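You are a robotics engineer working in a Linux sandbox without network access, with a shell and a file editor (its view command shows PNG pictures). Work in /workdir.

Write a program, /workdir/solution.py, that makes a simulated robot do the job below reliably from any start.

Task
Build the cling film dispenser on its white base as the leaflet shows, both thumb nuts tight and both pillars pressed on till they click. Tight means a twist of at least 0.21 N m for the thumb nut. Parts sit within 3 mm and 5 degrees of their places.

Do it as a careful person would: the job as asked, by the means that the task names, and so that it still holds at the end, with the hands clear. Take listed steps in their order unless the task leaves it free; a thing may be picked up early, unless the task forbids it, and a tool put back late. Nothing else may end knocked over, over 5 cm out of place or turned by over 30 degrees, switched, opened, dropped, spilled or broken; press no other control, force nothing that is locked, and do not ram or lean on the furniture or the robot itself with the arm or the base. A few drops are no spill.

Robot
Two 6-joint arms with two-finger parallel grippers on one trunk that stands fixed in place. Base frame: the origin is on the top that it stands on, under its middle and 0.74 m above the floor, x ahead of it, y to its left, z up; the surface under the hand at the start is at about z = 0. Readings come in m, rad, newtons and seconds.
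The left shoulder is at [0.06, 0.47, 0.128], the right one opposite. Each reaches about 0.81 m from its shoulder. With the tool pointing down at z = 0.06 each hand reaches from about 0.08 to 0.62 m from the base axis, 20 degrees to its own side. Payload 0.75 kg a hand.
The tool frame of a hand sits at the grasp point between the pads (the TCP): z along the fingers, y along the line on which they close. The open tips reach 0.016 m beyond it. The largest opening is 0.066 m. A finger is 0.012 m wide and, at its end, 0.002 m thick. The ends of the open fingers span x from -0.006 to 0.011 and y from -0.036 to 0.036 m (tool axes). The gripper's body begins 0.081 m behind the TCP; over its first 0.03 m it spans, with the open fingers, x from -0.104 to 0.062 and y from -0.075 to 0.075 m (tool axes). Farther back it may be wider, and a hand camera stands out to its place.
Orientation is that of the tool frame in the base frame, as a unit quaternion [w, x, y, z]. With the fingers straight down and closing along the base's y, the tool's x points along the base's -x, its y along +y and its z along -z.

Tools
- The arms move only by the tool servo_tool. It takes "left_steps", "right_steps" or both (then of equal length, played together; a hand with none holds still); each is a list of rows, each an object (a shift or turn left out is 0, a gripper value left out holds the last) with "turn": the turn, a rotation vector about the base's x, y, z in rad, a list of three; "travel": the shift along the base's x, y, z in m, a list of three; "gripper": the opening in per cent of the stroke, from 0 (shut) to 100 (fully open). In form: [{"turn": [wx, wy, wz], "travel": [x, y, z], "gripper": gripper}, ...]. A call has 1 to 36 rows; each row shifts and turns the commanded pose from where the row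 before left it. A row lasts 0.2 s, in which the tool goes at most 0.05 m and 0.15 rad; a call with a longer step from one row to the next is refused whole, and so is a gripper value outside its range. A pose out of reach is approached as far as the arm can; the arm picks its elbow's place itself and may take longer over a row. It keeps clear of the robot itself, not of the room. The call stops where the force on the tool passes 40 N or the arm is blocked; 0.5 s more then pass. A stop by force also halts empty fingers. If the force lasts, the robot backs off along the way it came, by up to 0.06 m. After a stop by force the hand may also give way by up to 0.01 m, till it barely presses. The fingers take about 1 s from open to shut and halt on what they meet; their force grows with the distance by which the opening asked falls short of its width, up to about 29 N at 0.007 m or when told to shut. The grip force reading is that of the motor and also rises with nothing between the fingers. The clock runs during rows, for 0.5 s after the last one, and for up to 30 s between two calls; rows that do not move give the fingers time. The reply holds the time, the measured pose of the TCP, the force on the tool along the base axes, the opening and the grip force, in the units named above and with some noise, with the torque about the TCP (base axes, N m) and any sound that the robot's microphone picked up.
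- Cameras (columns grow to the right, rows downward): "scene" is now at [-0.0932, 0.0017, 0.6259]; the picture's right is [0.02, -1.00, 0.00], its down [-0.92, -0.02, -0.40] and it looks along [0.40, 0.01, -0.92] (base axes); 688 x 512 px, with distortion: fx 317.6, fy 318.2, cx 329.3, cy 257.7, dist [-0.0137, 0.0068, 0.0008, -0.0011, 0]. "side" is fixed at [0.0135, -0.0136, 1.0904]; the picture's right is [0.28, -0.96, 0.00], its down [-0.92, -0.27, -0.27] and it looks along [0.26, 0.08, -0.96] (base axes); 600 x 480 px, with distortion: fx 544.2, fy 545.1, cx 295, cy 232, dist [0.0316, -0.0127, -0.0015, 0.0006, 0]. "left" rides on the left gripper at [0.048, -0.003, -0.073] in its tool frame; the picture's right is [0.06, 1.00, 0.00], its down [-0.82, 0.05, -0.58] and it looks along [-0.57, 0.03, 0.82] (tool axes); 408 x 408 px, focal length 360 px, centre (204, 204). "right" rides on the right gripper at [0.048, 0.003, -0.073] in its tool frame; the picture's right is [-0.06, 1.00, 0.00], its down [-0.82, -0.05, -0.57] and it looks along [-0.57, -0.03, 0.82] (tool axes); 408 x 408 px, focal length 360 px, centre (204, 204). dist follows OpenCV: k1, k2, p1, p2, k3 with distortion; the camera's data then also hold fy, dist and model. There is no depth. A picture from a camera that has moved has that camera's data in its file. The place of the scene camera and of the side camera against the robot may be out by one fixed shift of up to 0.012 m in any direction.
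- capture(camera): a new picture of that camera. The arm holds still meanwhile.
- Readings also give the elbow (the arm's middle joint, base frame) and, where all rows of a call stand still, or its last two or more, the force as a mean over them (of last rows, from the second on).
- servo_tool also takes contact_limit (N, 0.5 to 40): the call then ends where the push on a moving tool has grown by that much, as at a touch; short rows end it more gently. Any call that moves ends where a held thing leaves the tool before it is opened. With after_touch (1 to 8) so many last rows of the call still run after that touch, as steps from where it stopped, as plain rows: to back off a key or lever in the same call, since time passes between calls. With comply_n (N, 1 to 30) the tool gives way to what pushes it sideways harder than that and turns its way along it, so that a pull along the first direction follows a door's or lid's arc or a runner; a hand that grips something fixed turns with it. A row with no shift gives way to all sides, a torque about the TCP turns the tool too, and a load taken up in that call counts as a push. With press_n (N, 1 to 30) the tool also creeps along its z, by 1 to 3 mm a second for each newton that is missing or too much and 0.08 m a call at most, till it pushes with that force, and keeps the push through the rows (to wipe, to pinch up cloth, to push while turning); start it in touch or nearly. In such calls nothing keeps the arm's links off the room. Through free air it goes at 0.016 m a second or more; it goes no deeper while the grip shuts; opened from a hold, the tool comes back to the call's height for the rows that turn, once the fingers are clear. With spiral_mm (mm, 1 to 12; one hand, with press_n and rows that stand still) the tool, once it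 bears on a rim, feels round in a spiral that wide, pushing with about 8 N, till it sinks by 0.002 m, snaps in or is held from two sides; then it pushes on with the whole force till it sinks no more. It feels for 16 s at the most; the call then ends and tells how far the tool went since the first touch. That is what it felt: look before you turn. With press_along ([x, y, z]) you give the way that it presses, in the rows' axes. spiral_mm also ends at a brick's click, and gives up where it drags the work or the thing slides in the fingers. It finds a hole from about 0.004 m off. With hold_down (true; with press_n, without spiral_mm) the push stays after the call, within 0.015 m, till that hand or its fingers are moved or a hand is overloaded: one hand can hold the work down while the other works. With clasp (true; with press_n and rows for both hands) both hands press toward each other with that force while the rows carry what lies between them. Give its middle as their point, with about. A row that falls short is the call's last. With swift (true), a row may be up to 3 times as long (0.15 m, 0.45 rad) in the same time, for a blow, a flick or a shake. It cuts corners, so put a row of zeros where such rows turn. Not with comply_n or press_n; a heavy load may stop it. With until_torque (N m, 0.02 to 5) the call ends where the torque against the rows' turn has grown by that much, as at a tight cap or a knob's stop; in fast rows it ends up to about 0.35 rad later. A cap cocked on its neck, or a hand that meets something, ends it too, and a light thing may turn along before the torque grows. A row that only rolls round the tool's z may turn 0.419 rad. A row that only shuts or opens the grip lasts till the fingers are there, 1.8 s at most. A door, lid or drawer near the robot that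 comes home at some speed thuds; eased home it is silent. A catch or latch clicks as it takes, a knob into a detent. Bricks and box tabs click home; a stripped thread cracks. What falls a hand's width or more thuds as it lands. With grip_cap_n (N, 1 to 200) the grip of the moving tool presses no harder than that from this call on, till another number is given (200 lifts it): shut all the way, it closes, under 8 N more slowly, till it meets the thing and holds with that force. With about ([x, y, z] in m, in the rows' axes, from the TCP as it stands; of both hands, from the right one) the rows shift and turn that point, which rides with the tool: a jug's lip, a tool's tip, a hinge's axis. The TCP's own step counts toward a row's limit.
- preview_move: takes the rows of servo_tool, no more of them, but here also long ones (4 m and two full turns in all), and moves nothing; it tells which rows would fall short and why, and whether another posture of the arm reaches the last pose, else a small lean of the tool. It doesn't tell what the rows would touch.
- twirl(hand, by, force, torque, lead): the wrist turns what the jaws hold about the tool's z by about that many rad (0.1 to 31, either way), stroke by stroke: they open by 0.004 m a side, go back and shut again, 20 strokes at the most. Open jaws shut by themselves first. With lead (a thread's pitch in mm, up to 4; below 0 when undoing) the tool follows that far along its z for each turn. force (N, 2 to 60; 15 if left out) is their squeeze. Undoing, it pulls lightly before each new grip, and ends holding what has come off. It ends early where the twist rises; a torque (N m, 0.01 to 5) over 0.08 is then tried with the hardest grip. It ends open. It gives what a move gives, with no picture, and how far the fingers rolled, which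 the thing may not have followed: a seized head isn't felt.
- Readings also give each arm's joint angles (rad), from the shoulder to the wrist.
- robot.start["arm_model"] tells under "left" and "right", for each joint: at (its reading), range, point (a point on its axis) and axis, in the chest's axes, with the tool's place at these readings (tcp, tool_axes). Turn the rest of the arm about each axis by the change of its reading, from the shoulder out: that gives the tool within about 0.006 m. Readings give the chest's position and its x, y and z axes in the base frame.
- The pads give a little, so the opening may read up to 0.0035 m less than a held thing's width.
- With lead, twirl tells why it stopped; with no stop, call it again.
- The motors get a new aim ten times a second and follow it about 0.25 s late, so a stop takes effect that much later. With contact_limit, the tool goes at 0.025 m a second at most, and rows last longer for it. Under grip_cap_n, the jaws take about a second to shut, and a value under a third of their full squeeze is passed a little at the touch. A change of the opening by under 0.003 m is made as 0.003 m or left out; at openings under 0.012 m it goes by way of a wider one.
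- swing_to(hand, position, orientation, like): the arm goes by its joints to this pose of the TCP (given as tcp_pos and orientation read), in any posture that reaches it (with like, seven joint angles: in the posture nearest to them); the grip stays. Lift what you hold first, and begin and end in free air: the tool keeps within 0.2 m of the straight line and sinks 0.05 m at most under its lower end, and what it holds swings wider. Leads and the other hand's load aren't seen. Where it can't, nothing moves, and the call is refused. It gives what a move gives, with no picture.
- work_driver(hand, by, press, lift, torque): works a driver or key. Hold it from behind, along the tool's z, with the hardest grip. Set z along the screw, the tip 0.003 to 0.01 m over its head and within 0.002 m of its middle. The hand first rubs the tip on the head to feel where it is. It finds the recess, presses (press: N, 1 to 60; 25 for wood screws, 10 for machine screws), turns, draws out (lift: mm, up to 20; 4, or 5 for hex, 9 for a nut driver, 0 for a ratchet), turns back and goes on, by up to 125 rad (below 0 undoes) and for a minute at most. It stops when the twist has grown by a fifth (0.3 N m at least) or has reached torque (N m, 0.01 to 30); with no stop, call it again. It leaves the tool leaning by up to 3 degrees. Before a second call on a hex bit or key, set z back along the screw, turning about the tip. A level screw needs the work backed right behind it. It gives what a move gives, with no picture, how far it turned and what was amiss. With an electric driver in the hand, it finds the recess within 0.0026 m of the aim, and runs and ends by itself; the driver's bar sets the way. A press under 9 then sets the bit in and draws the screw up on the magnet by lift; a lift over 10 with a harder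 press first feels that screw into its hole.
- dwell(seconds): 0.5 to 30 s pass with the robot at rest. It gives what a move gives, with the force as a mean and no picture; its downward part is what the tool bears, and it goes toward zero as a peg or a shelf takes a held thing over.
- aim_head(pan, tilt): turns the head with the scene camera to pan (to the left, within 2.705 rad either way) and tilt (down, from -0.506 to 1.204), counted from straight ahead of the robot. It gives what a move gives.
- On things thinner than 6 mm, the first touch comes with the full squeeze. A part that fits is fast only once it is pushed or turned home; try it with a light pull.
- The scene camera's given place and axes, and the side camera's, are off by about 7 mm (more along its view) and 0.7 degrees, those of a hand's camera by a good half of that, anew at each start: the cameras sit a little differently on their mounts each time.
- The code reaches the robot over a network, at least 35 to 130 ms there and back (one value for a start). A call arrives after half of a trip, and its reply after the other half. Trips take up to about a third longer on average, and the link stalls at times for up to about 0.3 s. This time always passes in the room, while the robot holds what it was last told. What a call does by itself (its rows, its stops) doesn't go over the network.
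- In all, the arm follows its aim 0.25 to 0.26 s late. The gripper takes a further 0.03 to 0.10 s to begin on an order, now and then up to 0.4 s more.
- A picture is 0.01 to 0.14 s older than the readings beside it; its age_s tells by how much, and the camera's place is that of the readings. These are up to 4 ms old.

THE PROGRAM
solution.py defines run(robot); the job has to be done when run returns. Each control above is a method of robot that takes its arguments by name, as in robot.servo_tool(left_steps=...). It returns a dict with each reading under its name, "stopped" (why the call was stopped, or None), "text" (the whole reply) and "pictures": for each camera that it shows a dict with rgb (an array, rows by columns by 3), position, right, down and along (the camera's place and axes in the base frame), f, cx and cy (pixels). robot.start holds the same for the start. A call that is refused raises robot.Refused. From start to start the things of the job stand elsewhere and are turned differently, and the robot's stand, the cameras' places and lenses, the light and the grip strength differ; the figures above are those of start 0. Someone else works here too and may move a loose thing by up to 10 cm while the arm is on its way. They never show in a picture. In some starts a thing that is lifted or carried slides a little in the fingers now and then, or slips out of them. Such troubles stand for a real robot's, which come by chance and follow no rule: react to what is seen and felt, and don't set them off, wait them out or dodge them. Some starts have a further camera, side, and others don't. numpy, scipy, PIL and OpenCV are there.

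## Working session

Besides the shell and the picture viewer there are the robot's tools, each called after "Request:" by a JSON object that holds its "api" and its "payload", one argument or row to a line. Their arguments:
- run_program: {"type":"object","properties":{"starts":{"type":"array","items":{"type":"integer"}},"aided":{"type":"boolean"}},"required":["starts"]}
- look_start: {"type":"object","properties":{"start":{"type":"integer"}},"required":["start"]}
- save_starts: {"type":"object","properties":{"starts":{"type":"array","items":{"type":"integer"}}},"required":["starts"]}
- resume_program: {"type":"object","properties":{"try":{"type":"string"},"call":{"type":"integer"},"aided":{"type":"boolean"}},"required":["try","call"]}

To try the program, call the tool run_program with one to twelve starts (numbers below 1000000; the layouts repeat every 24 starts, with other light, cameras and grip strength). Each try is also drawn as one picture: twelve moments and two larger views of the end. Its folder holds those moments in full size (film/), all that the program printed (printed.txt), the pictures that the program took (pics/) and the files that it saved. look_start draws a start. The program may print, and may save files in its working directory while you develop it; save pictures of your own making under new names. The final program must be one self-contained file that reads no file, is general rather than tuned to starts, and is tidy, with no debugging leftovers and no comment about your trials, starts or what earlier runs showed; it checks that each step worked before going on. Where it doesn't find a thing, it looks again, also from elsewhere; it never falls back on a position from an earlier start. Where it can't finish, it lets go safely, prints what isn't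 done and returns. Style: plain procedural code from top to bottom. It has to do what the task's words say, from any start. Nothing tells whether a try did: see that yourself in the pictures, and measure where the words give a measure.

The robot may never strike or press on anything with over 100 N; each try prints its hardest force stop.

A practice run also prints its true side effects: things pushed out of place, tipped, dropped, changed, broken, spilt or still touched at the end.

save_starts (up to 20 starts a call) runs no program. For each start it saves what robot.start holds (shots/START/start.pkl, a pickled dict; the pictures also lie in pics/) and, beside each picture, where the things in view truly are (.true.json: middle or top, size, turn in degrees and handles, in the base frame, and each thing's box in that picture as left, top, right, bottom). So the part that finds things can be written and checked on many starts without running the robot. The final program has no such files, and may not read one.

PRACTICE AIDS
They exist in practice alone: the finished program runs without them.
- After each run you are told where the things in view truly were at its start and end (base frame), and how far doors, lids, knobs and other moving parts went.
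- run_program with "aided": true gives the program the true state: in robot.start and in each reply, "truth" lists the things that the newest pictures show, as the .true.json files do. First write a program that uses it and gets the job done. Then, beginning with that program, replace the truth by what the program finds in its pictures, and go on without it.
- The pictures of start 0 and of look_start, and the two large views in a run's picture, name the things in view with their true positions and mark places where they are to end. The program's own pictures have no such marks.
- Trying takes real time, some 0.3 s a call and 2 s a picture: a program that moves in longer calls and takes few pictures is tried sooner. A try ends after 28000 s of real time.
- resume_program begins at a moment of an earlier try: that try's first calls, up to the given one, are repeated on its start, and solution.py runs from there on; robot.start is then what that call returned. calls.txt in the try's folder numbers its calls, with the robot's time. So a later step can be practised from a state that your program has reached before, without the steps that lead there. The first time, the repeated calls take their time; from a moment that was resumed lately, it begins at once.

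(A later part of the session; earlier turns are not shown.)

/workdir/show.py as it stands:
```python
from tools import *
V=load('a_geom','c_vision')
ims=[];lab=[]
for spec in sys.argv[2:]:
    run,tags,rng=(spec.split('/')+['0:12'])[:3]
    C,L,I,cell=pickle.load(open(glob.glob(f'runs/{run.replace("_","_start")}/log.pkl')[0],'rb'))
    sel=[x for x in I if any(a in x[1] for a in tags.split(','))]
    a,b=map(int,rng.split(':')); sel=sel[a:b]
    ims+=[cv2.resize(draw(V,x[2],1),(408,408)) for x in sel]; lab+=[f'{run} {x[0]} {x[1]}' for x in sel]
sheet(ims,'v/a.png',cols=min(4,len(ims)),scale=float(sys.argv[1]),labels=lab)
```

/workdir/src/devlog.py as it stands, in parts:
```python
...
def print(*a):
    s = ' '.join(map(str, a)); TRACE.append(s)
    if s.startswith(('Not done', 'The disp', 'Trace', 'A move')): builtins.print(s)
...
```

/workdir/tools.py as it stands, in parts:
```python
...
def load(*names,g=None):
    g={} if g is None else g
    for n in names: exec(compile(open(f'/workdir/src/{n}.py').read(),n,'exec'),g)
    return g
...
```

Request:
{"api": "run_program", "payload": {
  "starts": [3,4,7,8,9,10,11,12,13,14,15,16],
  "aided": true
}}

```text
start 3: the program ran to its end; ended at 1494 s after 715 calls; force stops 0; side effects: none; picture: runs/014_start3/film.png
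truly, at the start (base frame, m): side bracket middle [0.376, -0.213, 0.039], turned 83.0 degrees; side bracket middle [0.407, -0.347, 0.039], turned -123.0 degrees; cup ring middle [0.222, -0.374, 0.018], turned -68.0 degrees; roller middle [0.37, 0.361, 0.026], turned -93.0 degrees; guide rod middle [0.315, 0.364, 0.026], turned -93.0 degrees; roller middle [0.432, 0.358, 0.026], turned -93.0 degrees; guide rod middle [0.487, 0.355, 0.026], turned -93.0 degrees; narrow film roll middle [0.559, 0.351, 0.037], turned -93.0 degrees; thumb nut middle [0.1, -0.064, 0.01], turned -123.0 degrees; pillar middle [0.151, -0.132, 0.029], turned -114.0 degrees; thumb nut middle [0.075, -0.204, 0.01], turned -107.0 degrees; pillar middle [0.149, -0.181, 0.029], turned -69.0 degrees; leaflet middle [0.575, 0.007, 0.133], turned -87.0 degrees; roller rack middle [0.443, 0.357, 0.016], turned -93.0 degrees; ring stand middle [0.222, -0.374, 0.007], turned -68.0 degrees
truly, at the end (base frame, m): side bracket middle [0.367, 0.172, 0.049], turned 90.0 degrees; side bracket middle [0.365, -0.074, 0.049], turned -90.0 degrees; cup ring middle [0.242, 0.05, 0.059], turned 90.0 degrees; roller middle [0.345, 0.049, 0.077], turned -91.0 degrees; guide rod middle [0.314, 0.051, 0.077], turned -90.0 degrees; roller middle [0.388, 0.049, 0.077], turned -90.0 degrees; guide rod middle [0.419, 0.05, 0.077], turned -90.0 degrees; narrow film roll middle [0.366, 0.05, 0.113], turned -91.0 degrees; thumb nut middle [0.366, 0.188, 0.026], turned 127.0 degrees; pillar middle [0.242, 0.118, 0.039], turned -97.0 degrees; thumb nut middle [0.366, -0.088, 0.026], turned -141.0 degrees; pillar middle [0.242, -0.018, 0.039], turned -71.0 degrees; ring stand middle [0.222, -0.374, 0.007], turned -68.0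 degrees; roller rack middle [0.442, 0.357, 0.016], turned -93.0 degrees
The dispenser is built.

start 4: the program ran to its end; ended at 1558 s after 752 calls; force stops 0; side effects: none; picture: runs/014_start4/film.png
truly, at the start (base frame, m): side bracket middle [0.364, -0.228, 0.039], turned 96.0 degrees; side bracket middle [0.462, -0.338, 0.039], turned -107.0 degrees; cup ring middle [0.303, -0.388, 0.018], turned -88.0 degrees; roller middle [0.252, 0.415, 0.026], turned -105.0 degrees; guide rod middle [0.198, 0.429, 0.026], turned -105.0 degrees; roller middle [0.311, 0.399, 0.026], turned -105.0 degrees; guide rod middle [0.365, 0.385, 0.026], turned -105.0 degrees; narrow film roll middle [0.435, 0.367, 0.037], turned -105.0 degrees; thumb nut middle [0.093, -0.066, 0.01], turned -120.0 degrees; pillar middle [0.295, -0.15, 0.029], turned -75.0 degrees; thumb nut middle [0.092, -0.206, 0.01], turned -111.0 degrees; pillar middle [0.243, -0.218, 0.029], turned -87.0 degrees; leaflet middle [0.574, 0.006, 0.133], turned -88.0 degrees; roller rack middle [0.322, 0.396, 0.016], turned -105.0 degrees; ring stand middle [0.303, -0.388, 0.007], turned -88.0 degrees
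truly, at the end (base frame, m): side bracket middle [0.365, 0.173, 0.049], turned 90.0 degrees; side bracket middle [0.367, -0.073, 0.049], turned -90.0 degrees; cup ring middle [0.242, 0.049, 0.059], turned -90.0 degrees; roller middle [0.387, 0.05, 0.077], turned -90.0 degrees; guide rod middle [0.313, 0.051, 0.077], turned -90.0 degrees; roller middle [0.344, 0.049, 0.077], turned -90.0 degrees; guide rod middle [0.42, 0.049, 0.077], turned -90.0 degrees; narrow film roll middle [0.366, 0.051, 0.113], turned -90.0 degrees; thumb nut middle [0.366, 0.188, 0.026], turned 120.0 degrees; pillar middle [0.242, -0.018, 0.039], turned -64.0 degrees; thumb nut middle [0.366, -0.088, 0.026], turned -134.0 degrees; pillar middle [0.242, 0.118, 0.039], turned -57.0 degrees; ring stand middle [0.303, -0.388, 0.007], turned -88.0 degrees; roller rack middle [0.32, 0.397, 0.016], turned -105.0 degrees
The dispenser is built.

start 7: the program ran to its end; ended at 1471 s after 697 calls; force stops 0; side effects: none; picture: runs/014_start7/film.png
truly, at the start (base frame, m): side bracket middle [0.358, -0.218, 0.039], turned 93.0 degrees; side bracket middle [0.374, -0.347, 0.039], turned -109.0 degrees; cup ring middle [0.092, -0.23, 0.018], turned -83.0 degrees; roller middle [0.309, 0.435, 0.026], turned -121.0 degrees; guide rod middle [0.262, 0.464, 0.026], turned -121.0 degrees; roller middle [0.362, 0.403, 0.026], turned -121.0 degrees; guide rod middle [0.409, 0.375, 0.026], turned -121.0 degrees; narrow film roll middle [0.471, 0.338, 0.037], turned -121.0 degrees; thumb nut middle [0.237, -0.155, 0.01], turned -91.0 degrees; pillar middle [0.151, -0.105, 0.029], turned -90.0 degrees; thumb nut middle [0.217, -0.216, 0.01], turned -94.0 degrees;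 pillar middle [0.301, -0.147, 0.029], turned -107.0 degrees; roller rack middle [0.371, 0.398, 0.016], turned -121.0 degrees; leaflet middle [0.558, -0.029, 0.133], turned -90.0 degrees; ring stand middle [0.092, -0.23, 0.007], turned -83.0 degrees
truly, at the end (base frame, m): side bracket middle [0.366, 0.173, 0.049], turned 90.0 degrees; side bracket middle [0.365, -0.073, 0.049], turned -90.0 degrees; cup ring middle [0.241, 0.049, 0.059], turned -90.0 degrees; roller middle [0.387, 0.05, 0.077], turned 90.0 degrees; guide rod middle [0.313, 0.049, 0.077], turned 90.0 degrees; roller middle [0.345, 0.05, 0.077], turned 90.0 degrees; guide rod middle [0.419, 0.051, 0.077], turned 90.0 degrees; narrow film roll middle [0.366, 0.05, 0.113], turned 90.0 degrees; thumb nut middle [0.366, 0.188, 0.026], turned -87.0 degrees; pillar middle [0.242, 0.118, 0.039], turned -74.0 degrees; thumb nut middle [0.366, -0.088, 0.026], turned -133.0 degrees; pillar middle [0.242, -0.018, 0.039], turned -94.0 degrees; roller rack middle [0.371, 0.398, 0.016], turned -121.0 degrees; ring stand middle [0.092, -0.23, 0.007], turned -83.0 degrees
The dispenser is built.

start 8: the program ran to its end; ended at 1543 s after 744 calls; force stops 0; side effects: none; picture: runs/014_start8/film.png
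truly, at the start (base frame, m): side bracket middle [0.372, -0.191, 0.039], turned 76.0 degrees; side bracket middle [0.46, -0.336, 0.039], turned -61.0 degrees; cup ring middle [0.28, -0.402, 0.018], turned -126.0 degrees; roller middle [0.302, 0.381, 0.026], turned -108.0 degrees; guide rod middle [0.25, 0.398, 0.026], turned -108.0 degrees; roller middle [0.361, 0.362, 0.026], turned -108.0 degrees; guide rod middle [0.414, 0.346, 0.026], turned -108.0 degrees; narrow film roll middle [0.483, 0.324, 0.037], turned -108.0 degrees; thumb nut middle [0.208, -0.183, 0.01], turned -72.0 degrees; pillar middle [0.271, -0.193, 0.029], turned -91.0 degrees; thumb nut middle [0.09, -0.148, 0.01], turned -57.0 degrees; pillar middle [0.141, -0.23, 0.029], turned -72.0 degrees; roller rack middle [0.372, 0.359, 0.016], turned -108.0 degrees; leaflet middle [0.568, -0.045, 0.133], turned -91.0 degrees; ring stand middle [0.28, -0.402, 0.007], turned -126.0 degrees
truly, at the end (base frame, m): side bracket middle [0.366, 0.173, 0.049], turned 90.0 degrees; side bracket middle [0.366, -0.073, 0.049], turned -90.0 degrees; cup ring middle [0.241, 0.049, 0.059], turned 90.0 degrees; roller middle [0.387, 0.049, 0.077], turned -90.0 degrees; guide rod middle [0.313, 0.05, 0.077], turned -90.0 degrees; roller middle [0.344, 0.048, 0.077], turned -90.0 degrees; guide rod middle [0.418, 0.051, 0.077], turned -90.0 degrees; narrow film roll middle [0.366, 0.049, 0.113], turned -90.0 degrees; thumb nut middle [0.366, -0.088, 0.026], turned -84.0 degrees; pillar middle [0.242, -0.018, 0.039], turned -76.0 degrees; thumb nut middle [0.366, 0.188, 0.026], turned -90.0 degrees; pillar middle [0.242, 0.118, 0.039], turned -70.0 degrees; ring stand middle [0.28, -0.402, 0.007], turned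 -126.0 degrees; roller rack middle [0.372, 0.359, 0.016], turned -108.0 degrees
The dispenser is built.

start 9: the program ran to its end; ended at 1012 s after 450 calls; force stops 0; side effects: none; picture: runs/014_start9/film.png
truly, at the start (base frame, m): side bracket middle [0.365, -0.204, 0.039], turned 95.0 degrees; side bracket middle [0.498, -0.299, 0.039], turned -86.0 degrees; cup ring middle [0.24, -0.374, 0.018], turned -87.0 degrees; roller middle [0.291, 0.373, 0.026], turned -69.0 degrees; guide rod middle [0.24, 0.353, 0.026], turned -69.0 degrees; roller middle [0.349, 0.395, 0.026], turned -69.0 degrees; guide rod middle [0.4, 0.415, 0.026], turned -69.0 degrees; narrow film roll middle [0.468, 0.441, 0.037], turned -69.0 degrees; thumb nut middle [0.115, -0.126, 0.01], turned -61.0 degrees; pillar middle [0.134, -0.044, 0.029], turned -69.0 degrees; thumb nut middle [0.175, -0.214, 0.01], turned -74.0 degrees; pillar middle [0.248, -0.173, 0.029], turned -109.0 degrees; leaflet middle [0.56, -0.024, 0.133], turned -90.0 degrees; roller rack middle [0.359, 0.399, 0.016], turned -69.0 degrees; ring stand middle [0.24, -0.374, 0.007], turned -87.0 degrees
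truly, at the end (base frame, m): side bracket middle [0.366, 0.172, 0.049], turned 90.0 degrees; side bracket middle [0.366, -0.073, 0.049], turned -90.0 degrees; cup ring middle [0.24, -0.374, 0.018], turned -87.0 degrees; roller middle [0.291, 0.373, 0.026], turned -69.0 degrees; guide rod middle [0.24, 0.353, 0.026], turned -69.0 degrees; roller middle [0.349, 0.395, 0.026], turned -69.0 degrees; guide rod middle [0.4, 0.415, 0.026], turned -69.0 degrees; narrow film roll middle [0.468, 0.441, 0.037], turned -69.0 degrees; thumb nut middle [0.366, 0.188, 0.026], turned 142.0 degrees; pillar middle [0.134, -0.044, 0.029], turned -69.0 degrees; thumb nut middle [0.366, -0.088, 0.026], turned -80.0 degrees; pillar middle [0.248, -0.173, 0.029], turned -109.0 degrees; roller rack middle [0.359, 0.399, 0.016], turned -69.0 degrees; ring stand middle [0.24, -0.374, 0.007], turned -87.0 degrees
Not done: right thumb nut, left pillar, right pillar, cup ring, far roller, near roller, far rod, near rod, film roll

start 10: the program ran to its end; ended at 499 s after 235 calls; force stops 0; side effects: fd nut is still touched; picture: runs/014_start10/film.png
truly, at the start (base frame, m): side bracket middle [0.362, -0.146, 0.039], turned 97.0 degrees; side bracket middle [0.471, -0.304, 0.039], turned -110.0 degrees; cup ring middle [0.169, -0.309, 0.018], turned -76.0 degrees; roller middle [0.339, 0.415, 0.026], turned -80.0 degrees; guide rod middle [0.285, 0.406, 0.026], turned -80.0 degrees; roller middle [0.401, 0.426, 0.026], turned -80.0 degrees; guide rod middle [0.455, 0.435, 0.026], turned -80.0 degrees; narrow film roll middle [0.526, 0.447, 0.037], turned -80.0 degrees; thumb nut middle [0.157, -0.113, 0.01], turned -97.0 degrees; pillar middle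 [0.139, -0.012, 0.029], turned -89.0 degrees; thumb nut middle [0.089, -0.113, 0.01], turned -60.0 degrees; pillar middle [0.249, -0.11, 0.029], turned -57.0 degrees; roller rack middle [0.411, 0.427, 0.016], turned -80.0 degrees; ring stand middle [0.169, -0.309, 0.007], turned -76.0 degrees
truly, at the end (base frame, m): side bracket middle [0.366, 0.222, 0.049], turned 90.0 degrees; side bracket middle [0.365, -0.023, 0.049], turned -90.0 degrees; cup ring middle [0.169, -0.309, 0.018], turned -76.0 degrees; roller middle [0.339, 0.415, 0.026], turned -80.0 degrees; guide rod middle [0.285, 0.406, 0.026], turned -80.0 degrees; roller middle [0.401, 0.426, 0.026], turned -80.0 degrees; guide rod middle [0.455, 0.435, 0.026], turned -80.0 degrees; narrow film roll middle [0.526, 0.447, 0.037], turned -80.0 degrees; thumb nut middle [0.388, 0.222, 0.03], turned -23.0 degrees; pillar middle [0.139, -0.012, 0.029], turned -89.0 degrees; thumb nut middle [0.367, 0.236, 0.049], turned -170.0 degrees; pillar middle [0.249, -0.11, 0.029], turned -57.0 degrees; roller rack middle [0.411, 0.427, 0.016], turned -80.0 degrees; leaflet middle [0.572, 0.036, 0.133], turned -91.0 degrees; ring stand middle [0.169, -0.309, 0.007], turned -76.0 degrees
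Traceback (most recent call last):
  File "solution.py", line 1355, in run
    while ready and steps and build(cell, steps[0][1], cell['base'] @ steps[0][2]):
                              ~~~~~^^^^^^^^^^^^^^^^^^^^^^^^^^^^^^^^^^^^^^^^^^^^^^^
  File "solution.py", line 1324, in build
    lowered = carry(cell, plan)
  File "solution.py", line 1305, in carry
    if taken and put(cell, arm, plan['end'], entry * MM, slack * MM):
                 ~~~^^^^^^^^^^^^^^^^^^^^^^^^^^^^^^^^^^^^^^^^^^^^^^^^
  File "solution.py", line 1159, in put
    sight_base(cell, arm, view, solids(other for other in cell['things'] if other['kind'] != 'base'))
    ~~~~~~~~~~^^^^^^^^^^^^^^^^^^^^^^^^^^^^^^^^^^^^^^^^^^^^^^^^^^^^^^^^^^^^^^^^^^^^^^^^^^^^^^^^^^^^^^^
  File "solution.py", line 800, in sight_base
    arm['sightings'].append((arm['q'], inv(view['T']) @ T, np.linalg.cholesky(np.linalg.inv(noise)).T))
                                                           ~~~~~~~~~~~~~~~~~~^^^^^^^^^^^^^^^^^^^^^^
numpy.linalg.LinAlgError: Matrix is not positive definite

Not done: left thumb nut, right thumb nut, left pillar, right pillar, cup ring, far roller, near roller, far rod, near rod, film roll

start 11: the program ran to its end; ended at 1585 s after 770 calls; force stops 0; side effects: none; picture: runs/014_start11/film.png
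truly, at the start (base frame, m): side bracket middle [0.377, -0.198, 0.039], turned 73.0 degrees; side bracket middle [0.457, -0.356, 0.039], turned -99.0 degrees; cup ring middle [0.258, -0.388, 0.018], turned -76.0 degrees; roller middle [0.347, 0.35, 0.026], turned -73.0 degrees; guide rod middle [0.294, 0.334, 0.026], turned -73.0 degrees; roller middle [0.406, 0.368, 0.026], turned -73.0 degrees; guide rod middle [0.459, 0.385, 0.026], turned -73.0 degrees; narrow film roll middle [0.528, 0.406, 0.037], turned -73.0 degrees; thumb nut middle [0.093, -0.068, 0.01], turned -110.0 degrees; pillar middle [0.243, -0.167, 0.029], turned -87.0 degrees; thumb nut middle [0.1, -0.211, 0.01], turned -91.0 degrees; pillar middle [0.149, -0.173, 0.029], turned -123.0 degrees; roller rack middle [0.416, 0.372, 0.016], turned -73.0 degrees; leaflet middle [0.574, -0.035, 0.133], turned -92.0 degrees; ring stand middle [0.258, -0.388, 0.007], turned -76.0 degrees
truly, at the end (base frame, m): side bracket middle [0.366, 0.173, 0.049], turned 90.0 degrees; side bracket middle [0.365, -0.073, 0.049], turned -90.0 degrees; cup ring middle [0.241, 0.05, 0.059], turned -90.0 degrees; roller middle [0.387, 0.049, 0.077], turned -90.0 degrees; guide rod middle [0.313, 0.05, 0.077], turned -90.0 degrees; roller middle [0.345, 0.05, 0.077], turned -91.0 degrees; guide rod middle [0.419, 0.05, 0.077], turned -90.0 degrees; narrow film roll middle [0.366, 0.05, 0.113], turned -90.0 degrees; thumb nut middle [0.366, 0.188, 0.026], turned 98.0 degrees; pillar middle [0.242, -0.018, 0.039], turned -71.0 degrees; thumb nut middle [0.366, -0.088, 0.026], turned -114.0 degrees; pillar middle [0.242, 0.118, 0.039], turned -119.0 degrees; ring stand middle [0.258, -0.388, 0.007], turned -76.0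 degrees; roller rack middle [0.419, 0.372, 0.016], turned -73.0 degrees
The dispenser is built.

start 12: the program ran to its end; ended at 1507 s after 709 calls; force stops 0; side effects: none; picture: runs/014_start12/film.png
truly, at the start (base frame, m): side bracket middle [0.377, -0.276, 0.039], turned 91.0 degrees; side bracket middle [0.441, -0.392, 0.039], turned -64.0 degrees; cup ring middle [0.244, -0.447, 0.018], turned -123.0 degrees; roller middle [0.244, 0.3, 0.026], turned -73.0 degrees; guide rod middle [0.192, 0.284, 0.026], turned -73.0 degrees; roller middle [0.303, 0.319, 0.026], turned -73.0 degrees; guide rod middle [0.356, 0.335, 0.026], turned -73.0 degrees; narrow film roll middle [0.425, 0.357, 0.037], turned -73.0 degrees; thumb nut middle [0.268, -0.265, 0.01], turned -119.0 degrees; pillar middle [0.245, -0.2, 0.029], turned -120.0 degrees; thumb nut middle [0.209, -0.265, 0.01], turned -92.0 degrees; pillar middle [0.156, -0.176, 0.029], turned -72.0 degrees; roller rack middle [0.314, 0.322, 0.016], turned -73.0 degrees; leaflet middle [0.573, -0.072, 0.133], turned -94.0 degrees; ring stand middle [0.244, -0.447, 0.007], turned -123.0 degrees
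truly, at the end (base frame, m): side bracket middle [0.366, 0.123, 0.049], turned 90.0 degrees; side bracket middle [0.366, -0.123, 0.049], turned -90.0 degrees; cup ring middle [0.242, 0.0, 0.059], turned 90.0 degrees; roller middle [0.388, -0.001, 0.077], turned -90.0 degrees; guide rod middle [0.313, 0.001, 0.077], turned -90.0 degrees; roller middle [0.345, -0.001, 0.077], turned -90.0 degrees; guide rod middle [0.42, 0.0, 0.077], turned -90.0 degrees; narrow film roll middle [0.366, 0.0, 0.113], turned -90.0 degrees; thumb nut middle [0.366, -0.138, 0.026], turned -149.0 degrees; pillar middle [0.242, -0.068, 0.039], turned -106.0 degrees; thumb nut middle [0.366, 0.138, 0.026], turned -98.0 degrees; pillar middle [0.242, 0.068, 0.039], turned -73.0 degrees; ring stand middle [0.244, -0.447, 0.007], turned -123.0 degrees; roller rack middle [0.313, 0.322, 0.016], turned -73.0 degrees
The dispenser is built.

start 13: the program ran to its end; ended at 1564 s after 735 calls; force stops 0; side effects: none; picture: runs/014_start13/film.png
truly, at the start (base frame, m): side bracket middle [0.369, -0.222, 0.039], turned 83.0 degrees; side bracket middle [0.419, -0.335, 0.039], turned -95.0 degrees; cup ring middle [0.229, -0.366, 0.018], turned -86.0 degrees; roller middle [0.312, 0.418, 0.026], turned -117.0 degrees; guide rod middle [0.263, 0.443, 0.026], turned -117.0 degrees; roller middle [0.367, 0.39, 0.026], turned -117.0 degrees; guide rod middle [0.416, 0.364, 0.026], turned -117.0 degrees; narrow film roll middle [0.48, 0.331, 0.037], turned -117.0 degrees; thumb nut middle [0.156, -0.188, 0.01], turned -84.0 degrees; pillar middle [0.255, -0.169, 0.029], turned -105.0 degrees; thumb nut middle [0.195, -0.243, 0.01], turned -100.0 degrees;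 pillar middle [0.143, -0.114, 0.029], turned -95.0 degrees; roller rack middle [0.376, 0.385, 0.016], turned -117.0 degrees; leaflet middle [0.559, 0.001, 0.133], turned -90.0 degrees; ring stand middle [0.229, -0.366, 0.007], turned -86.0 degrees
truly, at the end (base frame, m): side bracket middle [0.366, 0.172, 0.049], turned 90.0 degrees; side bracket middle [0.366, -0.072, 0.049], turned -90.0 degrees; cup ring middle [0.242, 0.05, 0.059], turned -90.0 degrees; roller middle [0.388, 0.05, 0.077], turned 90.0 degrees; guide rod middle [0.419, 0.051, 0.077], turned 90.0 degrees; roller middle [0.345, 0.05, 0.077], turned 90.0 degrees; guide rod middle [0.313, 0.051, 0.077], turned 90.0 degrees; narrow film roll middle [0.366, 0.049, 0.113], turned 90.0 degrees; thumb nut middle [0.366, 0.188, 0.026], turned -89.0 degrees; pillar middle [0.242, -0.018, 0.039], turned -106.0 degrees; thumb nut middle [0.366, -0.088, 0.026], turned -100.0 degrees; pillar middle [0.242, 0.118, 0.039], turned -67.0 degrees; ring stand middle [0.229, -0.366, 0.007], turned -86.0 degrees; roller rack middle [0.376, 0.385, 0.016], turned -117.0 degrees
The dispenser is built.

start 14: the program ran to its end; ended at 1559 s after 768 calls; force stops 0; side effects: none; picture: runs/014_start14/film.png
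truly, at the start (base frame, m): side bracket middle [0.361, -0.24, 0.039], turned 87.0 degrees; side bracket middle [0.507, -0.343, 0.039], turned -94.0 degrees; cup ring middle [0.301, -0.397, 0.018], turned -123.0 degrees; roller middle [0.37, 0.378, 0.026], turned -104.0 degrees; guide rod middle [0.317, 0.391, 0.026], turned -104.0 degrees; roller middle [0.43, 0.362, 0.026], turned -104.0 degrees; guide rod middle [0.483, 0.349, 0.026], turned -104.0 degrees; narrow film roll middle [0.554, 0.331, 0.037], turned -104.0 degrees; thumb nut middle [0.11, -0.147, 0.01], turned -67.0 degrees; pillar middle [0.305, -0.146, 0.029], turned -77.0 degrees; thumb nut middle [0.199, -0.22, 0.01], turned -125.0 degrees; pillar middle [0.345, -0.155, 0.029], turned -90.0 degrees; leaflet middle [0.572, -0.008, 0.133], turned -91.0 degrees; roller rack middle [0.441, 0.36, 0.016], turned -104.0 degrees; ring stand middle [0.301, -0.397, 0.007], turned -123.0 degrees
truly, at the end (base frame, m): side bracket middle [0.366, 0.172, 0.049], turned 90.0 degrees; side bracket middle [0.367, -0.072, 0.049], turned -90.0 degrees; cup ring middle [0.241, 0.05, 0.059], turned -90.0 degrees; roller middle [0.345, 0.05, 0.077], turned -90.0 degrees; guide rod middle [0.314, 0.051, 0.077], turned -90.0 degrees; roller middle [0.388, 0.049, 0.077], turned -90.0 degrees; guide rod middle [0.419, 0.051, 0.077], turned -90.0 degrees; narrow film roll middle [0.367, 0.049, 0.113], turned 90.0 degrees; thumb nut middle [0.366, 0.188, 0.026], turned -101.0 degrees; pillar middle [0.242, 0.118, 0.039], turned -4.0 degrees; thumb nut middle [0.366, -0.088, 0.026], turned -138.0 degrees; pillar middle [0.242, -0.018, 0.039], turned -64.0 degrees; ring stand middle [0.301, -0.397, 0.007], turned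 -123.0 degrees; roller rack middle [0.44, 0.36, 0.016], turned -104.0 degrees
The dispenser is built.

start 15: the program ran to its end; ended at 1595 s after 788 calls; force stops 0; side effects: none; picture: runs/014_start15/film.png
truly, at the start (base frame, m): side bracket middle [0.364, -0.18, 0.039], turned 92.0 degrees; side bracket middle [0.424, -0.372, 0.039], turned -121.0 degrees; cup ring middle [0.239, -0.39, 0.018], turned -55.0 degrees; roller middle [0.315, 0.387, 0.026], turned -78.0 degrees; guide rod middle [0.261, 0.376, 0.026], turned -78.0 degrees; roller middle [0.375, 0.4, 0.026], turned -78.0 degrees; guide rod middle [0.429, 0.411, 0.026], turned -78.0 degrees; narrow film roll middle [0.5, 0.426, 0.037], turned -78.0 degrees; thumb nut middle [0.261, -0.241, 0.01], turned -107.0 degrees; pillar middle [0.15, -0.145, 0.029], turned -76.0 degrees; thumb nut middle [0.235, -0.156, 0.01], turned -66.0 degrees; pillar middle [0.141, -0.201, 0.029], turned -124.0 degrees; leaflet middle [0.572, 0.018, 0.133], turned -94.0 degrees; roller rack middle [0.386, 0.402, 0.016], turned -78.0 degrees; ring stand middle [0.239, -0.39, 0.007], turned -55.0 degrees
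truly, at the end (base frame, m): side bracket middle [0.366, 0.173, 0.049], turned 90.0 degrees; side bracket middle [0.365, -0.073, 0.049], turned -90.0 degrees; cup ring middle [0.241, 0.05, 0.059], turned 90.0 degrees; roller middle [0.387, 0.049, 0.077], turned -90.0 degrees; guide rod middle [0.313, 0.05, 0.077], turned -90.0 degrees; roller middle [0.344, 0.05, 0.077], turned -90.0 degrees; guide rod middle [0.419, 0.05, 0.077], turned -90.0 degrees; narrow film roll middle [0.366, 0.049, 0.113], turned -90.0 degrees; thumb nut middle [0.366, -0.088, 0.026], turned -98.0 degrees; pillar middle [0.242, -0.018, 0.039], turned -76.0 degrees; thumb nut middle [0.366, 0.188, 0.026], turned -44.0 degrees; pillar middle [0.242, 0.118, 0.039], turned -100.0 degrees; ring stand middle [0.239, -0.39, 0.007], turned -55.0 degrees; roller rack middle [0.387, 0.402, 0.016], turned -78.0 degrees
The dispenser is built.

start 16: the program ran to its end; ended at 1530 s after 702 calls; force stops 0; side effects: none; picture: runs/014_start16/film.png
truly, at the start (base frame, m): side bracket middle [0.378, -0.329, 0.039], turned 70.0 degrees; side bracket middle [0.411, -0.479, 0.039], turned -80.0 degrees; cup ring middle [0.25, -0.507, 0.018], turned -104.0 degrees; roller middle [0.214, 0.266, 0.026], turned -75.0 degrees; guide rod middle [0.161, 0.251, 0.026], turned -75.0 degrees; roller middle [0.273, 0.282, 0.026], turned -75.0 degrees; guide rod middle [0.326, 0.297, 0.026], turned -75.0 degrees; narrow film roll middle [0.396, 0.316, 0.037], turned -75.0 degrees; thumb nut middle [0.082, -0.178, 0.01], turned -88.0 degrees; pillar middle [0.252, -0.271, 0.029], turned -85.0 degrees; thumb nut middle [0.089, -0.285, 0.01], turned -58.0 degrees; pillar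 middle [0.135, -0.308, 0.029], turned -91.0 degrees; roller rack middle [0.284, 0.285, 0.016], turned -75.0 degrees; leaflet middle [0.574, -0.12, 0.133], turned -88.0 degrees; ring stand middle [0.25, -0.507, 0.007], turned -104.0 degrees
truly, at the end (base frame, m): side bracket middle [0.367, 0.073, 0.049], turned 91.0 degrees; side bracket middle [0.366, -0.173, 0.049], turned -90.0 degrees; cup ring middle [0.242, -0.05, 0.059], turned -90.0 degrees; roller middle [0.388, -0.051, 0.077], turned -90.0 degrees; guide rod middle [0.42, -0.05, 0.077], turned -90.0 degrees; roller middle [0.346, -0.05, 0.077], turned -90.0 degrees; guide rod middle [0.314, -0.051, 0.077], turned -90.0 degrees; narrow film roll middle [0.367, -0.049, 0.113], turned -90.0 degrees; thumb nut middle [0.366, 0.088, 0.026], turned -92.0 degrees; pillar middle [0.242, 0.018, 0.039], turned -54.0 degrees; thumb nut middle [0.366, -0.188, 0.026], turned -38.0 degrees; pillar middle [0.242, -0.118, 0.039], turned -90.0 degrees; ring stand middle [0.25, -0.507, 0.007], turned -104.0 degrees; roller rack middle [0.287, 0.286, 0.016], turned -75.0 degrees
The dispenser is built.
```

```bash
cd /workdir; grep -vE "^survey|  base " runs/014_start9/trace.txt | awk '/Done: left thumb/{f=1} f' | grep -v "stroke [0-9] \|stroke [12][0-9] " | cut -c1-150 | head -60; echo ======; grep -vE "lower|errors" runs/014_start10/trace.txt | awk '/Done: right side/{f=1} f' | cut -c1-150 | head -90
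```

```text
Done: left thumb nut
carry right nut cost 2.1  lean 0.0 q [ 1.12 -0.01  2.34  0.08  0.8   0.05] [ 0.86  0.55  1.41  0.08  1.18 -0.44] 279
  locate nut 0.88 [ 1.08 -1.01  2.85] [ 0.03  0.02 -0.06] sd [0.16 0.24 0.53]
  gripped nut w 27.6 [ 0.38 -0.4  -0.32] [-0.12  0.41  0.1 ]
   fit_held nut 0.7 0.93 [0.02 0.01 0.51] [-0.02 -0.27  0.36] w 27.6
   fit_held nut 0.4 0.88 [-0.13 -0.02  0.13] [ 0.01 -0.13  0.02] w 27.6
   fit_held nut 4 0.89 [ 0.07 -0.02  0.05] [ 0.02 -1.19  0.01] w 27.6
   lower 10.2 [ 0.05 -0.14  9.45] [-0.15  0.24  0.1 ]
   lower 1.2 [-0.03 -0.43  8.67] [-0.03  0.14  0.15]
   fit_held nut 0.4 0.87 [0.12 0.06 0.13] [-0.02 -0.06  0.03] w 27.6
   fit_held nut 4 0.91 [ 0.43  0.09 -0.05] [-0.04 -1.47  0.06] w 27.6
  at bottom [-0.17 -0.51  8.54] [0.03 0.15 0.11]
   stroke 30 True [-0.38  0.27  0.87] 0.009 [-0.08, 0.0, 0.05] 0.0276
   stroke 31 True [-0.52 -0.17 -0.95] 0.011 [-0.03, 0.23, 0.05] 0.0276
   stroke 32 True [-0.34  0.17 -0.61] 0.011 [0.2, 0.07, 0.05] 0.0276
   stroke 33 True [-0.31 -0.09  0.55] 0.016 [0.06, -0.24, 0.06] 0.0276
   >> 420 servo_tool ['stopped in row 9 (right hand): the torque grew by the amount asked; the commanded pose is now the measured one']
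STOPPED stopped in row 9 (right hand): the torque grew by the amount asked; the commanded pose is now the measured one
   stroke 34 False [-0.31 -0.87 -2.1 ] 0.177 [-0.02, 0.33, -0.15] 0.0276
   load 0.031 [-0.12, 0.22, 0.06] 0.0276
   load 0.046 [-0.08, 0.25, 0.22] 0.0276
   load 0.041 [0.14, -0.14, 0.2] 0.0276
   load 0.045 [0.14, -0.12, 0.18] 0.0276
   load 0.047 [0.16, -0.15, 0.2] 0.0276
   load 0.052 [0.19, -0.07, 0.22] 0.0276
   load 0.053 [0.16, -0.05, 0.27] 0.0276
   load 0.058 [0.11, -0.03, 0.34] 0.0276
   load 0.053 [0.21, -0.04, 0.33] 0.0276
   load 0.062 [0.1, 0.01, 0.34] 0.0276
   >> 436 servo_tool ['stopped in row 3 (right hand): the torque grew by the amount asked; the commanded pose is now the measured one']
STOPPED stopped in row 3 (right hand): the torque grew by the amount asked; the commanded pose is now the measured one
   stroke 35 False [-0.26  1.14  3.87] 1.041 [0.07, -0.13, -0.3] 0.0276
   load 0.028 [-0.05, 0.19, 0.03] 0.0276
   load 0.053 [0.22, -0.04, 0.25] 0.0276
   load 0.055 [-0.14, 0.22, 0.4] 0.0276
   load 0.065 [0.11, -0.18, 0.4] 0.0276
   load 0.066 [-0.07, 0.12, 0.46] 0.0276
  seated nut 0.91 [ 0.06 -0.98  4.42] [-0.09  0.05 -1.38] sd [ 0.26  0.25  0.87 23.68 18.08 17.77]
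  seated nut 0.90 [-0.44 -0.89  4.7 ] [-0.87  0.59 -0.76] sd [ 0.33  0.36  1.49 26.24 21.79 19.1 ]
NOT BUILT  451
Not done: right thumb nut, left pillar, right pillar, cup ring, far roller, near roller, far rod, near rod, film roll
======
Done: right side bracket
survey rin(174,-312,104;0.1) pil(254,-112,0;0.2) pil(144,-15,0;0.3) nut(93,-116,-1;0.1) nut(161,-116,-1;0.1) rod(458,434,99;0.1) rod(290,404,99;0.2) f
carry left nut cost 4.5  lean 12.0 q [1.41 0.79 1.04 0.02 1.08 0.1 ] [ 0.62  0.14  2.09  0.1   0.69 -0.17] 127
  locate nut 0.90 [2.22 0.82 2.56] [-0.06 -0.03 -1.89] sd [0.14 0.24 0.43]
  gripped nut w 27.7 [ 0.34  0.03 -1.31] [ 0.28 -0.15  0.24]
   fit_held nut 0.7 0.92 [ 0.35 -0.19  0.97] [-0.1  -0.1   0.34] w 27.7
   fit_held nut 0.4 0.94 [-0.03 -0.05  0.07] [ 0.01 -0.13  0.03] w 27.7
   fit_held nut 4 0.94 [ 0.05 -0.01  0.23] [ 0.   -1.52 -0.01] w 27.7
  base left 0.44 [ 0.14  1.19 -0.64] [-0.04  0.05  0.01]
   fit_held nut 0.4 0.26 [-1.46  0.17 -0.72] [-0.02 -0.13  0.02] w 27.7
   fit_held nut 4 0.27 [-5.13  0.17  7.95] [-0.02  7.04 -0.01] w 27.7
  at bottom [ 4.13 -4.04  8.92] [-0.89 -1.18 -0.07]
   stroke 0 True [10.88  3.65  4.44] -0.013 [-0.08, -0.21, 0.15] 0.0191
NOT BUILT  169
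survey rin(174,-312,104;0.1) pil(254,-112,0;0.2) pil(144,-15,0;0.3) nut(93,-116,-1;0.1) rod(458,434,99;0.1) rod(290,404,99;0.2) fil(537,458,101;0.2) r
carry left nut cost 2.2  lean 0.0 q [ 0.64  0.23  1.9   0.05  0.97 -0.91] [ 0.63  0.24  1.91  0.05  0.97 -0.65] 170
  locate nut 0.32 [10.75 -0.63 -0.27] [-0.02  0.   -1.01] sd [0.29 0.51 0.98]
CARRY FAILED   172
NOT BUILT  175
survey rin(174,-312,104;0.1) pil(254,-112,0;0.2) pil(144,-15,0;0.3) nut(93,-116,-1;0.1) nut(400,351,0;0.3) rod(458,434,99;0.1) rod(290,404,99;0.2) fil
carry left nut cost 5.4  lean -12.0 q [1.45 0.87 0.89 0.24 1.29 1.93] [ 0.72  0.33  1.8  -0.12  1.15 -0.74] 176
  locate nut 0.95 [ 2.27 -1.07  2.91] [-0.03 -0.01  1.19] sd [0.16 0.16 0.58]
  gripped nut w 28.4 [-0.07  0.59 -0.96] [-0.09 -0.14 -0.09]
   fit_held nut 0.7 0.83 [ 0.2  -0.16  0.13] [ 0.11 -0.19 -0.38] w 28.4
   fit_held nut 0.4 0.78 [ 0.05  0.03 -0.08] [-0.03  0.02  0.02] w 28.4
   fit_held nut 4 0.84 [ 0.15  0.03 -0.23] [-0.03 -0.12  0.02] w 28.4
  base left 0.97 [ 0.38  0.65 -0.09] [-0.04  0.04  0.05]
   fit_held nut 0.4 0.31 [ 1.02 -0.18  0.35] [0.03 0.2  0.  ] w 27.9
   fit_held nut 4 0.49 [ 3.94 -0.35 -6.78] [ 0.05 -1.85 -0.02] w 27.9
SLID 204
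  base left 0.95 [ 0.68  0.47 -0.47] [-0.05  0.03  0.07]
   fit_held nut 0.4 0.30 [ 0.94 -0.19  0.35] [0.03 0.17 0.  ] w 27.9
   fit_held nut 4 0.45 [ 3.21 -0.34 -6.49] [ 0.05  0.65 -0.  ] w 27.9
SLID 210
  base left 0.99 [ 0.14  0.14 -0.04] [0.03 0.04 0.03]
   fit_held nut 0.4 0.29 [ 0.85 -0.15  0.31] [0.02 0.16 0.  ] w 27.9
   fit_held nut 4 0.49 [ 3.72 -0.42 -6.96] [ 0.06 -1.64 -0.04] w 27.9
SLID 219
  base left 0.97 [0.1  0.24 0.15] [ 0.04  0.03 -0.04]
   fit_held nut 0.4 0.27 [ 0.78 -0.14  0.29] [0.02 0.15 0.01] w 27.9
   fit_held nut 4 0.48 [ 3.62 -0.35 -6.97] [ 0.07 -1.48 -0.04] w 27.9
SLID 226
  base left 0.96 [0.35 0.07 0.06] [0.02 0.05 0.07]
   fit_held nut 0.4 0.31 [ 0.75 -0.06  0.23] [0.02 0.15 0.  ] w 27.7
   fit_held nut 4 0.54 [ 4.46 -0.88 -6.91] [ 0.04 -8.46 -0.06] w 27.7
SLID 234
  base left 0.96 [ 0.18 -0.03 -0.21] [-0.    0.01 -0.02]
   fit_held nut 0.4 0.66 [ 0.04 -0.24 -0.11] [-0.01 -0.08 -0.06] w 27.7
   fit_held nut 4 0.71 [-0.44 -0.19 -0.6 ] [-0.   -7.37 -0.07] w 27.7
SLID 236
  base left 0.98 [ 0.01 -0.15 -0.01] [ 0.   -0.01  0.05]
Traceback (most recent call last):
  File "solution.py", line 1355, in run
    while ready and steps and build(cell, steps[0][1], cell['base'] @ steps[0][2]):
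                              ~~~~~^^^^^^^^^^^^^^^^^^^^^^^^^^^^^^^^^^^^^^^^^^^^^^^
  File "solution.py", line 1324, in build
  File "solution.py", line 1305, in carry
    if taken and put(cell, arm, plan['end'], entry * MM, slack * MM):
                 ~~~^^^^^^^^^^^^^^^^^^^^^^^^^^^^^^^^^^^^^^^^^^^^^^^^
  File "solution.py", line 1159, in put
    sight_base(cell, arm, view, solids(other for other in cell['things'] if other['kind'] != 'base'))
    ~~~~~~~~~~^^^^^^^^^^^^^^^^^^^^^^^^^^^^^^^^^^^^^^^^^^^^^^^^^^^^^^^^^^^^^^^^^^^^^^^^^^^^^^^^^^^^^^^
  File "solution.py", line 800, in sight_base
    arm['sightings'].append((arm['q'], inv(view['T']) @ T, np.linalg.cholesky(np.linalg.inv(noise)).T))
                                                           ~~~~~~~~~~~~~~~~~~^^^^^^^^^^^^^^^^^^^^^^
numpy.linalg.LinAlgError: Matrix is not positive definite

Not done: left thumb nut, right thumb nut, left pillar, right pillar, cup ring, far roller, near roller, far rod, near rod, film roll
```

```bash
cd /workdir; python show.py 0.8 "014_10/ nut/0:16"; grep -vE "^survey|  base " runs/014_start10/trace.txt | awk '/Done: right side/{f=1} f' | grep -E "lower|>>" | head -30 | cut -c1-120; python - <<'E'
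from tools import *
C,L,I,cell=pickle.load(open('runs/014_start10/log.pkl','rb'))
for i in list(range(136,172))+list(range(186,206)):
    n,kw,r=C[i]
    if n=='capture': print(i,'capture',kw['camera'],[(t['centre'],t.get('tilt')) for t in r.get('truth',{}).get('things',[]) if 'nut' in t['name']] if isinstance(r.get('truth'),dict) else [(t['centre'],t.get('tilt')) for t in r.get('truth',[]) if 'nut' in t['name']])
    else: print(i,len(kw.get('left_steps',[])),r['left_tcp_pos'],r['left_wrist_force'],r['left_width'])
E
```

```text
   lower 10.2 [ 1.58 -1.11 14.47] [-0.27 -0.52 -0.31]
   lower 1.2 [ 3.7  -3.72  8.89] [-0.89 -1.18 -0.07]
   lower 10.2 [ 0.1   1.35 12.9 ] [-0.15 -0.07  0.37]
   lower 1.2 [ 0.26  0.94 12.42] [-0.2  -0.61  0.78]
   lower 10.2 [ 0.18  1.04 12.64] [ 0.25 -0.07  0.21]
   lower 1.2 [ 0.73  0.77 12.07] [-0.26 -0.61  0.73]
   lower 10.2 [ 0.7   1.16 11.98] [0.27 0.   0.06]
   lower 1.2 [ 0.72  1.27 11.28] [ 0.09 -0.35  0.36]
   lower 10.2 [ 2.64  1.51 12.55] [ 0.04 -0.29  0.71]
   lower 1.2 [ 2.65  1.45 12.04] [-0.15 -0.81  0.65]
   lower 10.2 [ 0.43  0.45 12.21] [ 0.41 -0.07  0.26]
   lower 1.2 [ 0.68  0.89 11.51] [-0.03 -0.69  0.13]
    lowered = carry(cell, plan)
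136 capture left [([0.366, 0.237, 0.051], 1), ([0.089, -0.113, 0.01], 0)]
137 3 [0.3649, 0.2375, 0.0597] [3.0, -2.4, -0.4] 0.0277
138 3 [0.3632, 0.2385, 0.0591] [-3.0, 2.3, -2.3] 0.0277
139 3 [0.3637, 0.2385, 0.0594] [0.5, 0.6, -1.7] 0.0277
140 3 [0.3648, 0.2388, 0.0597] [0.7, 0.0, -0.4] 0.0277
141 8 [0.3664, 0.2374, 0.0545] [-5.2, 4.2, 8.1] 0.0277
142 9 [0.3686, 0.2351, 0.049] [-2.3, 0.7, 5.8] 0.0277
143 capture left [([0.37, 0.234, 0.037], 34), ([0.089, -0.113, 0.01], 0)]
144 2 [0.3686, 0.2352, 0.049] [-0.7, 0.6, -0.4] 0.0277
145 3 [0.3702, 0.2345, 0.0493] [2.4, -1.9, 0.0] 0.0339
146 25 [0.3657, 0.2366, 0.0763] [-2.7, 2.5, -1.2] 0.0407
147 3 [0.3657, 0.2366, 0.0764] [0.8, -0.2, -1.2] 0.0407
148 3 [0.3635, 0.2369, 0.0768] [-4.3, 2.5, -1.3] 0.0407
149 10 [0.3664, 0.2374, 0.0459] [2.2, -2.1, -1.5] 0.0407
150 13 [0.3686, 0.2389, 0.0459] [4.1, -2.9, -0.1] 0.0348
151 3 [0.3675, 0.2396, 0.0459] [0.3, 0.8, -2.0] 0.035
152 3 [0.3672, 0.2396, 0.0461] [2.7, 1.0, -1.5] 0.0352
153 3 [0.3672, 0.2395, 0.0462] [3.0, 1.5, -1.1] 0.0352
154 3 [0.366, 0.2403, 0.0463] [3.8, 0.9, -0.4] 0.0352
155 3 [0.3669, 0.2392, 0.0467] [2.2, 3.2, -2.2] 0.0356
156 3 [0.3697, 0.2431, 0.047] [3.3, 4.2, -2.1] 0.024
157 9 [0.3751, 0.2402, 0.0505] [6.2, -2.4, 0.2] 0.0191
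158 13 [0.3722, 0.2365, 0.0506] [0.6, -1.2, 0.3] 0.0352
159 3 [0.3628, 0.2359, 0.0455] [-1.5, 2.5, -1.8] 0.0354
160 3 [0.3635, 0.2348, 0.0457] [1.6, 0.9, -2.1] 0.0354
161 3 [0.3636, 0.2347, 0.0458] [-1.2, 1.9, -0.8] 0.0352
162 3 [0.3635, 0.2344, 0.0459] [1.2, -0.5, 0.0] 0.0352
163 3 [0.3634, 0.2344, 0.046] [1.3, -0.9, -1.5] 0.0352
164 3 [0.3644, 0.236, 0.0462] [1.4, 1.6, 0.3] 0.0073
165 3 [0.3633, 0.2344, 0.0464] [3.6, -2.7, -0.4] 0.0352
166 12 [0.3626, 0.2307, 0.1074] [4.2, -3.6, 1.5] 0.0352
167 3 [0.3618, 0.2303, 0.1073] [1.6, -1.7, -1.0] 0.066
168 21 [0.2933, 0.468, 0.251] [0.7, -0.3, -1.3] 0.066
169 capture scene [([0.382, 0.226, 0.03], 90), ([0.089, -0.113, 0.01], 0)]
170 25 [0.3641, 0.2313, 0.0984] [-1.4, 1.4, -1.2] 0.066
171 capture left [([0.382, 0.226, 0.03], 90), ([0.089, -0.113, 0.01], 0)]
186 10 [0.0884, -0.1142, 0.0735] [0.8, -7.3, 0.7] 0.0284
187 36 [0.3268, 0.1822, 0.193] [5.6, -7.0, 1.2] 0.0284
188 18 [0.363, 0.2353, 0.064] [0.0, -0.9, 0.7] 0.0284
189 capture left [([0.382, 0.226, 0.03], 90), ([0.366, 0.238, 0.051], 1)]
190 3 [0.363, 0.2348, 0.0635] [-6.6, 4.4, 7.3] 0.0286
191 3 [0.3636, 0.2336, 0.0605] [-1.6, 0.9, 5.2] 0.0286
192 3 [0.3624, 0.234, 0.0575] [-1.6, -0.6, 9.7] 0.0286
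193 3 [0.3644, 0.2349, 0.0577] [-1.6, 0.3, 4.6] 0.0286
194 3 [0.364, 0.2352, 0.0546] [-2.3, 2.0, 1.6] 0.0279
195 3 [0.3636, 0.2346, 0.0553] [-2.9, 2.7, -1.8] 0.0279
196 3 [0.3627, 0.2335, 0.0574] [-1.0, 0.7, -0.1] 0.0279
197 3 [0.362, 0.2344, 0.0522] [-1.8, 1.5, -2.1] 0.0279
198 3 [0.3637, 0.2345, 0.0559] [1.8, 0.0, -1.1] 0.0279
199 7 [0.3629, 0.2362, 0.05] [-4.5, 4.7, 6.4] 0.0279
200 9 [0.3629, 0.236, 0.0495] [-9.5, 7.1, 17.4] 0.0279
201 6 [0.3629, 0.2326, 0.0615] [2.4, -3.5, -1.7] 0.0279
202 4 [0.3628, 0.2353, 0.0623] [0.6, -0.8, -1.1] 0.0279
203 capture left [([0.386, 0.223, 0.03], 90), ([0.366, 0.238, 0.057], 22)]
204 3 [0.3632, 0.2345, 0.0569] [3.5, -2.5, -0.6] 0.0279
205 8 [0.3629, 0.2361, 0.0498] [-3.0, 2.6, 4.0] 0.0279
```

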